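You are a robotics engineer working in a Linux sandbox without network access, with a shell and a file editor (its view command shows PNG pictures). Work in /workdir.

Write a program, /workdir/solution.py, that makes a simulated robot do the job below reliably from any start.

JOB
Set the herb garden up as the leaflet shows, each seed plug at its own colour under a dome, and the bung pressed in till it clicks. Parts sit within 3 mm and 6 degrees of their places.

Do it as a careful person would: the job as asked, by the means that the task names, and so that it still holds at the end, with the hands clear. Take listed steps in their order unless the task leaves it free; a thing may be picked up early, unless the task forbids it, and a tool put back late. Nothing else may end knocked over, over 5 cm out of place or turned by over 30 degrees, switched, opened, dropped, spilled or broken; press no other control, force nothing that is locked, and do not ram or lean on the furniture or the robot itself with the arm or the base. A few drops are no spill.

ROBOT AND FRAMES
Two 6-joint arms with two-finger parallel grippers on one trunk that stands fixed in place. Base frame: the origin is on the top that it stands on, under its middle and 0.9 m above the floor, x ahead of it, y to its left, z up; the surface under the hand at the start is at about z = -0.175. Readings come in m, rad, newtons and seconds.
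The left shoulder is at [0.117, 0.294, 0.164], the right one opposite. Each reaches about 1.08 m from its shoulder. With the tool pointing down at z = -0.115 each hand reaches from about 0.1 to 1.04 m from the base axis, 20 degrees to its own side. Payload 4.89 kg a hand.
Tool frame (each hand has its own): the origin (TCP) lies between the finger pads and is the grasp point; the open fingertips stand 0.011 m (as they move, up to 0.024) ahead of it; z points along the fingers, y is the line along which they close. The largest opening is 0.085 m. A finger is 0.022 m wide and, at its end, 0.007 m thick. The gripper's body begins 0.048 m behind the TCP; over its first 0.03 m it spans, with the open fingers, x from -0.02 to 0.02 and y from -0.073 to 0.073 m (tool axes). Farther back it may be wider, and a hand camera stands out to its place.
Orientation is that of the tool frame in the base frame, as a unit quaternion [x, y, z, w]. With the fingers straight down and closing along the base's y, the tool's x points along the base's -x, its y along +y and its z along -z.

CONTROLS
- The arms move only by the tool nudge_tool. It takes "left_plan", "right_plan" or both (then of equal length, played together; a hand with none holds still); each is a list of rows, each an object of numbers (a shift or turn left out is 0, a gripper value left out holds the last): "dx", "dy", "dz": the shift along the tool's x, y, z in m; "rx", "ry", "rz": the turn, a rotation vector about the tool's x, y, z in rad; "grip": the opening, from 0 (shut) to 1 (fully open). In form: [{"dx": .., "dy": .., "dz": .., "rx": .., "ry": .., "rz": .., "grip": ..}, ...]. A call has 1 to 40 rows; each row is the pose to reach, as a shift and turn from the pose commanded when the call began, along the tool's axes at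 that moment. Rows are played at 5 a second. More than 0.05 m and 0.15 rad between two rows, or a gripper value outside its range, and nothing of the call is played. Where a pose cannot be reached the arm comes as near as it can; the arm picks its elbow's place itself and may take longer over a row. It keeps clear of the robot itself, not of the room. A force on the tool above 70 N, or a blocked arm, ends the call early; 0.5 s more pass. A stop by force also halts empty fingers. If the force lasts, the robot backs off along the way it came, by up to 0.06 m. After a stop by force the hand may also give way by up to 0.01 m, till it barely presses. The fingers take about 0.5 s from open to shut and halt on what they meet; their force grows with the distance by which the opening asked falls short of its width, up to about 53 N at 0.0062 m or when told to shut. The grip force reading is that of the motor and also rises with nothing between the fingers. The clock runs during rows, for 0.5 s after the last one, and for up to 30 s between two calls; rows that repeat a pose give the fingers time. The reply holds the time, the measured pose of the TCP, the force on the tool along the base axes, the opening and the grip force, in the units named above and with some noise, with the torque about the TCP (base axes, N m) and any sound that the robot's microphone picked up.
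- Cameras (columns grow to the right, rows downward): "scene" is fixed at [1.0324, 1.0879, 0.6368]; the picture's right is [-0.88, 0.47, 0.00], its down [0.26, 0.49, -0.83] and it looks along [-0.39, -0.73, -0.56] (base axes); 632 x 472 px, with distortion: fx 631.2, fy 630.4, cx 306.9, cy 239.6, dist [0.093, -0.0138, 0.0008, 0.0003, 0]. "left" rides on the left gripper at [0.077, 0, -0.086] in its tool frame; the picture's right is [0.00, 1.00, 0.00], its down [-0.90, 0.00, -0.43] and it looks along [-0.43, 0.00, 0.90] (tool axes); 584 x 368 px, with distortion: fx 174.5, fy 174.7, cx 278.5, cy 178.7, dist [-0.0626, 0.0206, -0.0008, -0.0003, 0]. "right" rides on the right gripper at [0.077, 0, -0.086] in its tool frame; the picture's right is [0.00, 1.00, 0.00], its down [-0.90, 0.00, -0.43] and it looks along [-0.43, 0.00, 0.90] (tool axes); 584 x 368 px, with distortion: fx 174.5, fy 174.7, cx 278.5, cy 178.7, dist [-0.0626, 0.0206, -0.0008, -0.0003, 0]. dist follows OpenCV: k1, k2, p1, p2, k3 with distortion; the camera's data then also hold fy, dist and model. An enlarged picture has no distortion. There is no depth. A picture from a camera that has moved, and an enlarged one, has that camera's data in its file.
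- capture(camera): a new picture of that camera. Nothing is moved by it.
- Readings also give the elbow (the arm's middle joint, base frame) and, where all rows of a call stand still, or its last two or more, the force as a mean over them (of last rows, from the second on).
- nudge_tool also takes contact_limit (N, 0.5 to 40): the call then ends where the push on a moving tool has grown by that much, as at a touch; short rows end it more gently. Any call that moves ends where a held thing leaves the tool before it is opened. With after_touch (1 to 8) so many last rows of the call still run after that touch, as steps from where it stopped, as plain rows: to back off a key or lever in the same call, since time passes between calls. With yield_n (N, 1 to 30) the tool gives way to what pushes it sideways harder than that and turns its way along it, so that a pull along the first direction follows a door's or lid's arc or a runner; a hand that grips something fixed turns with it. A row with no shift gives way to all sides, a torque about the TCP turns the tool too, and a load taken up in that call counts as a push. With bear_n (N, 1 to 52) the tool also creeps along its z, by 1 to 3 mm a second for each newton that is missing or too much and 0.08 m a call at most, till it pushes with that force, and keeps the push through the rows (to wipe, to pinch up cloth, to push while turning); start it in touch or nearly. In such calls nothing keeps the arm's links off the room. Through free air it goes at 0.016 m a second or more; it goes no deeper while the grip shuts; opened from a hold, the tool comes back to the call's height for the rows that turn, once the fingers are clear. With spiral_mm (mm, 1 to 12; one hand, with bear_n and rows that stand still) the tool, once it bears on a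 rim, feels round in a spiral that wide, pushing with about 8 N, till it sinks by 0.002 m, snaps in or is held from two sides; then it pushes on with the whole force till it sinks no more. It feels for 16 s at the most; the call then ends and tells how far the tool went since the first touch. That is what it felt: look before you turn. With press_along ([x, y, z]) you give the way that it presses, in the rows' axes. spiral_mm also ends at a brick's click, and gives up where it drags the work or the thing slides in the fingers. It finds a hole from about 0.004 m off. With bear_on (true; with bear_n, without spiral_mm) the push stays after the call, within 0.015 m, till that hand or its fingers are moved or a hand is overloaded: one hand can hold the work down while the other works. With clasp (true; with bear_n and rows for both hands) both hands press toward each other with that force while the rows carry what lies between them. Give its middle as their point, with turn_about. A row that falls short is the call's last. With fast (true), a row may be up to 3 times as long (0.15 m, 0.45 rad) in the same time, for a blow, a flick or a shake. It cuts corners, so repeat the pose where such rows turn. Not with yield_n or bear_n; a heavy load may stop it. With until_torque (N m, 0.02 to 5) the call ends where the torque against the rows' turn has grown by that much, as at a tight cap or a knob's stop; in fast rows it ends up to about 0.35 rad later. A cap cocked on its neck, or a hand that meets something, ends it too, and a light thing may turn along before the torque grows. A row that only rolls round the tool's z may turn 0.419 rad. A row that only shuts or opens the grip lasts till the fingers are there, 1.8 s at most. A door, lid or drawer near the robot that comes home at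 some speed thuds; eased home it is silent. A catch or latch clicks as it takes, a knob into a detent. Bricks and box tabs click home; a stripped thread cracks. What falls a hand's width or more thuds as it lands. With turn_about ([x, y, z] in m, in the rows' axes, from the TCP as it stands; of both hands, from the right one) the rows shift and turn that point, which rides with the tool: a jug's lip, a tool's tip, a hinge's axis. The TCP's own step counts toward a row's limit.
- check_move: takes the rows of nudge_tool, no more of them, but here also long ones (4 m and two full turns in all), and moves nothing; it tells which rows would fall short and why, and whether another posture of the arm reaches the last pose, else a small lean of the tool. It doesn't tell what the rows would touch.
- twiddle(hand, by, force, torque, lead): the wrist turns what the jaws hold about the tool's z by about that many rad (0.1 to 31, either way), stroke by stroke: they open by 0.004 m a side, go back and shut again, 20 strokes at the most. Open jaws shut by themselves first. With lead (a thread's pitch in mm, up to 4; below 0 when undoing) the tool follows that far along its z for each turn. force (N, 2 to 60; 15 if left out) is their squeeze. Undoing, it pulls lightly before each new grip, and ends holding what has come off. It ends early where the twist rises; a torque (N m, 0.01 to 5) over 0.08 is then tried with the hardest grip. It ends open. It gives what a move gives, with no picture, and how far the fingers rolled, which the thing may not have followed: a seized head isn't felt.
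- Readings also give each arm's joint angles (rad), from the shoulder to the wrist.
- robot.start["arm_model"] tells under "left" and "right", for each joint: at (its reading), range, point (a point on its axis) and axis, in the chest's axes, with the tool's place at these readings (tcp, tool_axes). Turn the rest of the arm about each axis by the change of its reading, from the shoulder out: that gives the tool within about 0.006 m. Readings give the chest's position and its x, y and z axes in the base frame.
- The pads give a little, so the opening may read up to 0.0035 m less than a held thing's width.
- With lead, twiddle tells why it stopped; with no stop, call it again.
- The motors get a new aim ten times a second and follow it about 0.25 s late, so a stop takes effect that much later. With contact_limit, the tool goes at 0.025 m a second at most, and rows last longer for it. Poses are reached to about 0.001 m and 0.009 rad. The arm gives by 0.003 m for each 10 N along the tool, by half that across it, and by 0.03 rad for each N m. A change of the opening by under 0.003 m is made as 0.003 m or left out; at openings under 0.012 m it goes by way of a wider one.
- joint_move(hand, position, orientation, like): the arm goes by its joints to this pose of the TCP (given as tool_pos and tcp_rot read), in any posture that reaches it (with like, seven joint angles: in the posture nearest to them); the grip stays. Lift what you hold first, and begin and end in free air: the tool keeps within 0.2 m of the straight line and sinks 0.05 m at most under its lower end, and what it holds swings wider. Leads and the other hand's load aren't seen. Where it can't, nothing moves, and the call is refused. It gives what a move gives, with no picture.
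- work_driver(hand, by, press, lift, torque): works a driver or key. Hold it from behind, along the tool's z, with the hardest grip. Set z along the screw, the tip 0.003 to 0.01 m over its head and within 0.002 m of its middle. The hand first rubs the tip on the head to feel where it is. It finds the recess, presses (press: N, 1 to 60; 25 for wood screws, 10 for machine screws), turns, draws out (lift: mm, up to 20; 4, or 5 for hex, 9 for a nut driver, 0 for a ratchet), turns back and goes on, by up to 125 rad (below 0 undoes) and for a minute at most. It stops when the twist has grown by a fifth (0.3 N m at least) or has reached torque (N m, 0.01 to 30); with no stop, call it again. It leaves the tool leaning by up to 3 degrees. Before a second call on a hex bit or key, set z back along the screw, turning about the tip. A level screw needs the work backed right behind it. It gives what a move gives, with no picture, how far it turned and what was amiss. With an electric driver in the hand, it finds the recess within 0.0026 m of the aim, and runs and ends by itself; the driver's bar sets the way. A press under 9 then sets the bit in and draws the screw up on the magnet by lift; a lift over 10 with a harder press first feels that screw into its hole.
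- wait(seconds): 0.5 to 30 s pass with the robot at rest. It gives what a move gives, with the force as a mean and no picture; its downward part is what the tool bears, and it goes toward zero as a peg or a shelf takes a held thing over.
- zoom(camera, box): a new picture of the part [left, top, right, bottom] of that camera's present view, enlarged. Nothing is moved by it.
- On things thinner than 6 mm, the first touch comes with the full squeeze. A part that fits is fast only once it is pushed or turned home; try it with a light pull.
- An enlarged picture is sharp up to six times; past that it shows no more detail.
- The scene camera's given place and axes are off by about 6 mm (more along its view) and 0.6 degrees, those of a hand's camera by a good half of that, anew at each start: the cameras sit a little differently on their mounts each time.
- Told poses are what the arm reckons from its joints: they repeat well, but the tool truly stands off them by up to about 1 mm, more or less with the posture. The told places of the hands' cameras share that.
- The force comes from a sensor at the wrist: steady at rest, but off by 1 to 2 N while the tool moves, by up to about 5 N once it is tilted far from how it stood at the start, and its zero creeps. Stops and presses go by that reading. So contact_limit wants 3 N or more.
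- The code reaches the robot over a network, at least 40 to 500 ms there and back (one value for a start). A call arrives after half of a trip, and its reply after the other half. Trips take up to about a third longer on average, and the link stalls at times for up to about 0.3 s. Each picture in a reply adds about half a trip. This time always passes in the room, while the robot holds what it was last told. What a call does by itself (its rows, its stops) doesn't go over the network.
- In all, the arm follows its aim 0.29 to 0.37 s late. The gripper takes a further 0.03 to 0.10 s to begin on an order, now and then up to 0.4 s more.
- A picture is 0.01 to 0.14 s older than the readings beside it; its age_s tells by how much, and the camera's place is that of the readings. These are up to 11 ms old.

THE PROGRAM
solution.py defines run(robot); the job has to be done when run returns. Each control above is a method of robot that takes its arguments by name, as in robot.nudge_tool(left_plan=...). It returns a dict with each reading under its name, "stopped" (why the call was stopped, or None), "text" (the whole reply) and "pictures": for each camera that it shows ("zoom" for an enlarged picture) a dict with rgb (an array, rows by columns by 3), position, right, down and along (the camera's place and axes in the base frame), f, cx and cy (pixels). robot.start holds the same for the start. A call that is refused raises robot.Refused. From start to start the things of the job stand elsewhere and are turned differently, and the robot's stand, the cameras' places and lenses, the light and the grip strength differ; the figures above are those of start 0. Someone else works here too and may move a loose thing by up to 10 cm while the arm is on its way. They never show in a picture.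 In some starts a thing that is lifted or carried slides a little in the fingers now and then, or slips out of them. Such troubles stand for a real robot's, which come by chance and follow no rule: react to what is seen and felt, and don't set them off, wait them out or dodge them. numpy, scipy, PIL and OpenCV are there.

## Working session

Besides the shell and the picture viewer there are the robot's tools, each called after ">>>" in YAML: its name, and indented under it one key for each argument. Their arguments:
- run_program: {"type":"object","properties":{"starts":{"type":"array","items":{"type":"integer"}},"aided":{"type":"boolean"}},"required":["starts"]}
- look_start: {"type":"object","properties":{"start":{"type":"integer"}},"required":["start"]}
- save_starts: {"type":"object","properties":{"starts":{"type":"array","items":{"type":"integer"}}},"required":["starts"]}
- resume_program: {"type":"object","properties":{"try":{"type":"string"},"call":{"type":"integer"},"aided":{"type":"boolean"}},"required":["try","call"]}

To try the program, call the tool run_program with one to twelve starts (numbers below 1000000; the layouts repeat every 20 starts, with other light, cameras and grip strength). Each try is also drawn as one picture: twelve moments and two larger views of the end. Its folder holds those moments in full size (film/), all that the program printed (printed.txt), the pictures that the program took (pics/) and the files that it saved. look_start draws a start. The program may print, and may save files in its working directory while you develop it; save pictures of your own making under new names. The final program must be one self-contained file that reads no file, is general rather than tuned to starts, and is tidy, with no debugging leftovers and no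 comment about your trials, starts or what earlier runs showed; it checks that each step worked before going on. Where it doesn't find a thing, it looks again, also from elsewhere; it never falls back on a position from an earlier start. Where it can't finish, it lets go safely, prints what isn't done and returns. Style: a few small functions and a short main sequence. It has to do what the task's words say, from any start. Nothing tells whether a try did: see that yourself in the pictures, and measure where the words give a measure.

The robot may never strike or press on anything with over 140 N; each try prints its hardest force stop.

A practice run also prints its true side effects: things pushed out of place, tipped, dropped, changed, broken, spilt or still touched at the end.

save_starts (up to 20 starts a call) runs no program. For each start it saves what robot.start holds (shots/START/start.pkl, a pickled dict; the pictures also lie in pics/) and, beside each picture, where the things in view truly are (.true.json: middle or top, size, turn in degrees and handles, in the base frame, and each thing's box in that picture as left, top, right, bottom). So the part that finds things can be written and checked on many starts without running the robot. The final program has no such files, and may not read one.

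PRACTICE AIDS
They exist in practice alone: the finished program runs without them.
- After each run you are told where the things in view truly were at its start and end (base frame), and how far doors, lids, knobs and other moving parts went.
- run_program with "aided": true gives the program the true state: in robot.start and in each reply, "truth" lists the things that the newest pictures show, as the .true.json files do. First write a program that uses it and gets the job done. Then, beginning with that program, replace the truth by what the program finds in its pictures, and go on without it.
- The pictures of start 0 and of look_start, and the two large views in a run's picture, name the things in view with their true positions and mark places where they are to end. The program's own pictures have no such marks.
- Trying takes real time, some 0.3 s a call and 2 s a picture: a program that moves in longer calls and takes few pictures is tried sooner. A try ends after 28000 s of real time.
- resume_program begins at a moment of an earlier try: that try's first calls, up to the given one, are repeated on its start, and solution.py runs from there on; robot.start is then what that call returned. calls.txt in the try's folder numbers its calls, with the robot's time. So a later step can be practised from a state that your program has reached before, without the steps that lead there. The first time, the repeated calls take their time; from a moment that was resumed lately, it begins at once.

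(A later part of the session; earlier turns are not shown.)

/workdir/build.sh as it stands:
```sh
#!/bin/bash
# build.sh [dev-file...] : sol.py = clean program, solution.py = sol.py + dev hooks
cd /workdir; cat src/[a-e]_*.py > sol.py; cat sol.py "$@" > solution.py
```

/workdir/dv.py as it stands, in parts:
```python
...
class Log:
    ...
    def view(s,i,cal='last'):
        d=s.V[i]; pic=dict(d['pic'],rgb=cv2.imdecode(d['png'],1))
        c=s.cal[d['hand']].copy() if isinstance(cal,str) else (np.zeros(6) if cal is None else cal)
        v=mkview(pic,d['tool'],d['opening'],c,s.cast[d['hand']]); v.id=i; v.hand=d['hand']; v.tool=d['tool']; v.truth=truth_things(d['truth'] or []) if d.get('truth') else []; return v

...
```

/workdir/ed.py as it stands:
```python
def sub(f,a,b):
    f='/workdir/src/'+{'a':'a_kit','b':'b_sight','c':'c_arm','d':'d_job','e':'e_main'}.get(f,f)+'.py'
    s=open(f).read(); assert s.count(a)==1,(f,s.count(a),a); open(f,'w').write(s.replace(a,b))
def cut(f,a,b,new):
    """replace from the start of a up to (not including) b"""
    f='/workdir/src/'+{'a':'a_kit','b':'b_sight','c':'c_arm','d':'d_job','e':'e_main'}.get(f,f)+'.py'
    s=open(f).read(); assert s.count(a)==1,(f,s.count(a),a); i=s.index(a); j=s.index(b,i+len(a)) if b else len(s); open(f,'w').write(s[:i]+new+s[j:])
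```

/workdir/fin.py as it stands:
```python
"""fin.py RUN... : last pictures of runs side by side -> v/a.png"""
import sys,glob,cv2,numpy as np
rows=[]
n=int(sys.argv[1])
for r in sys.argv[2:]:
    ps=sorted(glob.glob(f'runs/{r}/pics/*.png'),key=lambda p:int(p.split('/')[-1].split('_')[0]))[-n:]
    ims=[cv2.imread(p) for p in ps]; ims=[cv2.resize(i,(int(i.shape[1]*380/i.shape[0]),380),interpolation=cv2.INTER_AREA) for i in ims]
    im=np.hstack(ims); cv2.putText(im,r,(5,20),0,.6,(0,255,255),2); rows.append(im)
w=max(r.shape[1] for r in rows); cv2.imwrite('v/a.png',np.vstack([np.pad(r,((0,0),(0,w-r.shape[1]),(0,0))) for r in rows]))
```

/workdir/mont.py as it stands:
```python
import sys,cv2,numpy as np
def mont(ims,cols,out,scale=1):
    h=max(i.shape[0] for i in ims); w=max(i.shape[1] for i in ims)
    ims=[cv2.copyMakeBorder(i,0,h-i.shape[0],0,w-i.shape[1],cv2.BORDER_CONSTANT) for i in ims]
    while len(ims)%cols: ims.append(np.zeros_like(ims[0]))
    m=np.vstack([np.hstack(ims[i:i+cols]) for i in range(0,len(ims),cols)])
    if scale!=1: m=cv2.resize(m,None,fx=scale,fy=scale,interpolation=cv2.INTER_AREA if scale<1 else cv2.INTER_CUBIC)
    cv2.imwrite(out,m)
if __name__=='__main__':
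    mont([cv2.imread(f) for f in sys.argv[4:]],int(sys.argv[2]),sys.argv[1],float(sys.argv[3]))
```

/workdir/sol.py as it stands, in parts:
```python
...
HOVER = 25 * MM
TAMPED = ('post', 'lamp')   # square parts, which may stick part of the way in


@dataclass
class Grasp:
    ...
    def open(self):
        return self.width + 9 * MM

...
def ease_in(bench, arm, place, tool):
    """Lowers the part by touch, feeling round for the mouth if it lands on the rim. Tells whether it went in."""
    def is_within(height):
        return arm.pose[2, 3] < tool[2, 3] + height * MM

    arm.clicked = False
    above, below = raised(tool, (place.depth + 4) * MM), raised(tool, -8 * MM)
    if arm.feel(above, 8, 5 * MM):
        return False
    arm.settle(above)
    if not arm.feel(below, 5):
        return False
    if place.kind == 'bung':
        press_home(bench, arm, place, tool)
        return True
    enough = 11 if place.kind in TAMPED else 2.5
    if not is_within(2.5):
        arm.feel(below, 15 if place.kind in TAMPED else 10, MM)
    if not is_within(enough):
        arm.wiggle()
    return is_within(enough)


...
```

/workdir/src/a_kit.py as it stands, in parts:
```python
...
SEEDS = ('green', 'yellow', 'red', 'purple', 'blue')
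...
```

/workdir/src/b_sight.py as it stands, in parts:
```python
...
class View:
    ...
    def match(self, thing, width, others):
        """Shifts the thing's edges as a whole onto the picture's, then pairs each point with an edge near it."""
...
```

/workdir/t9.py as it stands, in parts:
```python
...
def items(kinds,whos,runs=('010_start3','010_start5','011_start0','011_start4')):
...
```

>>> run_program:
  starts: [39,1055,1023,1043]

```text
start 39: the program ran to its end; ended at 1111 s after 478 calls; force stops 0; side effects: none; picture: runs/029_start39/film.png
truly, at the start (base frame, m): herb garden tank middle [0.569, 0.047, -0.14], turned -86.0 degrees; little water pump middle [0.616, -0.157, -0.149], turned 91.0 degrees; planting deck middle [0.416, -0.261, -0.158], turned 91.0 degrees; black net cup middle [0.404, 0.259, -0.15], turned 90.0 degrees; basil seed plug middle [0.478, 0.387, -0.144], turned 90.0 degrees; clear sprouting dome middle [0.404, 0.451, -0.154], turned 90.0 degrees; black net cup middle [0.404, 0.387, -0.15], turned 90.0 degrees; chive seed plug middle [0.649, 0.345, -0.144], turned 176.0 degrees; clear sprouting dome middle [0.478, 0.259, -0.154], turned 90.0 degrees; black net cup middle [0.478, 0.323, -0.15], turned 90.0 degrees; dill seed plug middle [0.404, 0.323, -0.144], turned 90.0 degrees; clear sprouting dome middle [0.552, 0.387, -0.154], turned 90.0 degrees; black net cup middle [0.478, 0.451, -0.15], turned 90.0 degrees; mint seed plug middle [0.552, 0.323, -0.144], turned 90.0 degrees; clear sprouting dome middle [0.626, 0.259, -0.154], turned 90.0 degrees; black net cup middle [0.552, 0.259, -0.15], turned 90.0 degrees
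truly, at the end (base frame, m): herb garden tank middle [0.569, 0.047, -0.14], turned -86.0 degrees; little water pump middle [0.549, 0.106, -0.141], turned 81.0 degrees; planting deck middle [0.552, 0.045, -0.1], turned -86.0 degrees; black net cup middle [0.53, -0.003, -0.116], turned 65.0 degrees; basil seed plug middle [0.57, 0.138, -0.106], turned 63.0 degrees; clear sprouting dome middle [0.577, 0.046, -0.087], turned 34.0 degrees; black net cup middle [0.571, 0.139, -0.116], turned 17.0 degrees; chive seed plug middle [0.524, 0.089, -0.106], turned 150.0 degrees; clear sprouting dome middle [0.53, -0.003, -0.087], turned 4.0 degrees; black net cup middle [0.582, -0.045, -0.116], turned 34.0 degrees; dill seed plug middle [0.577, 0.046, -0.106], turned 64.0 degrees; clear sprouting dome middle [0.582, -0.046, -0.087], turned 18.0 degrees; black net cup middle [0.577, 0.046, -0.116], turned 34.0 degrees; mint seed plug middle [0.531, -0.003, -0.106], turned 65.0 degrees; clear sprouting dome middle [0.524, 0.088, -0.087], turned 19.0 degrees; black net cup middle [0.524, 0.089, -0.116], turned 64.0 degrees
real 1736 s cpu 161 s

start 1055: the program ran to its end; ended at 1164 s after 503 calls; force stops 0; side effects: none; picture: runs/029_start1055/film.png
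truly, at the start (base frame, m): herb garden tank middle [0.577, 0.033, -0.14], turned 5.0 degrees; little water pump middle [0.62, -0.2, -0.149], turned 94.0 degrees; planting deck middle [0.426, -0.314, -0.158], turned 94.0 degrees; black net cup middle [0.404, 0.209, -0.15], turned 90.0 degrees; basil seed plug middle [0.478, 0.337, -0.144], turned 90.0 degrees; clear sprouting dome middle [0.404, 0.401, -0.154], turned 90.0 degrees; black net cup middle [0.404, 0.337, -0.15], turned 90.0 degrees; chive seed plug middle [0.657, 0.297, -0.144], turned -67.0 degrees; clear sprouting dome middle [0.478, 0.209, -0.154], turned 90.0 degrees; black net cup middle [0.478, 0.273, -0.15], turned 90.0 degrees; dill seed plug middle [0.404, 0.273, -0.144], turned 90.0 degrees; clear sprouting dome middle [0.552, 0.337, -0.154], turned 90.0 degrees; black net cup middle [0.478, 0.401, -0.15], turned 90.0 degrees; mint seed plug middle [0.552, 0.273, -0.144], turned 90.0 degrees; clear sprouting dome middle [0.626, 0.209, -0.154], turned 90.0 degrees; black net cup middle [0.552, 0.209, -0.15], turned 90.0 degrees
truly, at the end (base frame, m): herb garden tank middle [0.577, 0.033, -0.14], turned 5.0 degrees; little water pump middle [0.518, 0.01, -0.141], turned 177.0 degrees; planting deck middle [0.577, 0.016, -0.1], turned 5.0 degrees; black net cup middle [0.667, 0.049, -0.116], turned 84.0 degrees; basil seed plug middle [0.483, 0.031, -0.106], turned 65.0 degrees; clear sprouting dome middle [0.484, 0.03, -0.087], turned 50.0 degrees; black net cup middle [0.575, 0.04, -0.116], turned 47.0 degrees; chive seed plug middle [0.535, -0.014, -0.106], turned -92.0 degrees; clear sprouting dome middle [0.667, 0.049, -0.087], turned 81.0 degrees; black net cup middle [0.627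, -0.006, -0.116], turned 65.0 degrees; dill seed plug middle [0.575, 0.04, -0.106], turned 65.0 degrees; clear sprouting dome middle [0.575, 0.04, -0.087], turned 51.0 degrees; black net cup middle [0.483, 0.031, -0.116], turned 47.0 degrees; mint seed plug middle [0.627, -0.005, -0.106], turned 65.0 degrees; clear sprouting dome middle [0.536, -0.014, -0.087], turned 111.0 degrees; black net cup middle [0.535, -0.014, -0.116], turned 83.0 degrees
real 1882 s cpu 167 s

start 1023: the program ran to its end; ended at 1105 s after 485 calls; force stops 0; side effects: none; picture: runs/029_start1023/film.png
truly, at the start (base frame, m): herb garden tank middle [0.574, 0.021, -0.14], turned 4.0 degrees; little water pump middle [0.628, -0.142, -0.149], turned 88.0 degrees; planting deck middle [0.424, -0.236, -0.158], turned 88.0 degrees; black net cup middle [0.404, 0.259, -0.15], turned 90.0 degrees; basil seed plug middle [0.478, 0.387, -0.144], turned 90.0 degrees; clear sprouting dome middle [0.404, 0.451, -0.154], turned 90.0 degrees; black net cup middle [0.404, 0.387, -0.15], turned 90.0 degrees; chive seed plug middle [0.613, 0.361, -0.144], turned 29.0 degrees; clear sprouting dome middle [0.478, 0.259, -0.154], turned 90.0 degrees; black net cup middle [0.478, 0.323, -0.15], turned 90.0 degrees; dill seed plug middle [0.404, 0.323, -0.144], turned 90.0 degrees; clear sprouting dome middle [0.552, 0.387, -0.154], turned 90.0 degrees; black net cup middle [0.478, 0.451, -0.15], turned 90.0 degrees; mint seed plug middle [0.552, 0.323, -0.144], turned 90.0 degrees; clear sprouting dome middle [0.626, 0.259, -0.154], turned 90.0 degrees; black net cup middle [0.552, 0.259, -0.15], turned 90.0 degrees
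truly, at the end (base frame, m): herb garden tank middle [0.574, 0.021, -0.14], turned 4.0 degrees; little water pump middle [0.514, -0.001, -0.141], turned 78.0 degrees; planting deck middle [0.576, 0.005, -0.1], turned 4.0 degrees; black net cup middle [0.533, -0.025, -0.116], turned 64.0 degrees; basil seed plug middle [0.483, 0.02, -0.106], turned 48.0 degrees; clear sprouting dome middle [0.483, 0.02, -0.087], turned 35.0 degrees; black net cup middle [0.483, 0.02, -0.116], turned 47.0 degrees; chive seed plug middle [0.533, -0.025, -0.106], turned -12.0 degrees; clear sprouting dome middle [0.667, 0.036, -0.087], turned 65.0 degrees; black net cup middle [0.573, 0.029, -0.116], turned 65.0 degrees; dill seed plug middle [0.573, 0.03, -0.106], turned 65.0 degrees; clear sprouting dome middle [0.573, 0.029, -0.087], turned 34.0 degrees; black net cup middle [0.624, -0.017, -0.116], turned 35.0 degrees; mint seed plug middle [0.625, -0.017, -0.106], turned 65.0 degrees; clear sprouting dome middle [0.625, -0.018, -0.087], turned 79.0 degrees; black net cup middle [0.666, 0.036, -0.116], turned 64.0 degrees
real 1743 s cpu 158 s

start 1043: the program ran to its end; ended at 1125 s after 507 calls; force stops 0; side effects: none; picture: runs/029_start1043/film.png
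truly, at the start (base frame, m): herb garden tank middle [0.574, 0.021, -0.14], turned 4.0 degrees; little water pump middle [0.629, -0.142, -0.149], turned 88.0 degrees; planting deck middle [0.424, -0.236, -0.158], turned 88.0 degrees; black net cup middle [0.404, 0.259, -0.15], turned 90.0 degrees; basil seed plug middle [0.478, 0.387, -0.144], turned 90.0 degrees; clear sprouting dome middle [0.404, 0.451, -0.154], turned 90.0 degrees; black net cup middle [0.404, 0.387, -0.15], turned 90.0 degrees; chive seed plug middle [0.613, 0.361, -0.144], turned 29.0 degrees; clear sprouting dome middle [0.478, 0.259, -0.154], turned 90.0 degrees; black net cup middle [0.478, 0.323, -0.15], turned 90.0 degrees; dill seed plug middle [0.404, 0.323, -0.144], turned 90.0 degrees; clear sprouting dome middle [0.552, 0.387, -0.154], turned 90.0 degrees; black net cup middle [0.478, 0.451, -0.15], turned 90.0 degrees; mint seed plug middle [0.552, 0.323, -0.144], turned 90.0 degrees; clear sprouting dome middle [0.626, 0.259, -0.154], turned 90.0 degrees; black net cup middle [0.552, 0.259, -0.15], turned 90.0 degrees
truly, at the end (base frame, m): herb garden tank middle [0.574, 0.021, -0.14], turned 4.0 degrees; little water pump middle [0.515, -0.001, -0.141], turned 73.0 degrees; planting deck middle [0.575, 0.004, -0.1], turned 4.0 degrees; black net cup middle [0.532, -0.026, -0.116], turned 65.0 degrees; basil seed plug middle [0.482, 0.021, -0.106], turned 52.0 degrees; clear sprouting dome middle [0.573, 0.028, -0.087], turned 22.0 degrees; black net cup middle [0.481, 0.021, -0.116], turned 47.0 degrees; chive seed plug middle [0.532, -0.026, -0.106], turned -13.0 degrees; clear sprouting dome middle [0.532, -0.026, -0.087], turned 79.0 degrees; black net cup middle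 [0.573, 0.028, -0.116], turned 64.0 degrees; dill seed plug middle [0.574, 0.028, -0.106], turned 65.0 degrees; clear sprouting dome middle [0.624, -0.021, -0.087], turned 34.0 degrees; black net cup middle [0.624, -0.02, -0.116], turned 45.0 degrees; mint seed plug middle [0.623, -0.021, -0.106], turned 64.0 degrees; clear sprouting dome middle [0.666, 0.035, -0.087], turned 64.0 degrees; black net cup middle [0.666, 0.034, -0.116], turned 64.0 degrees
real 1838 s cpu 187 s
```

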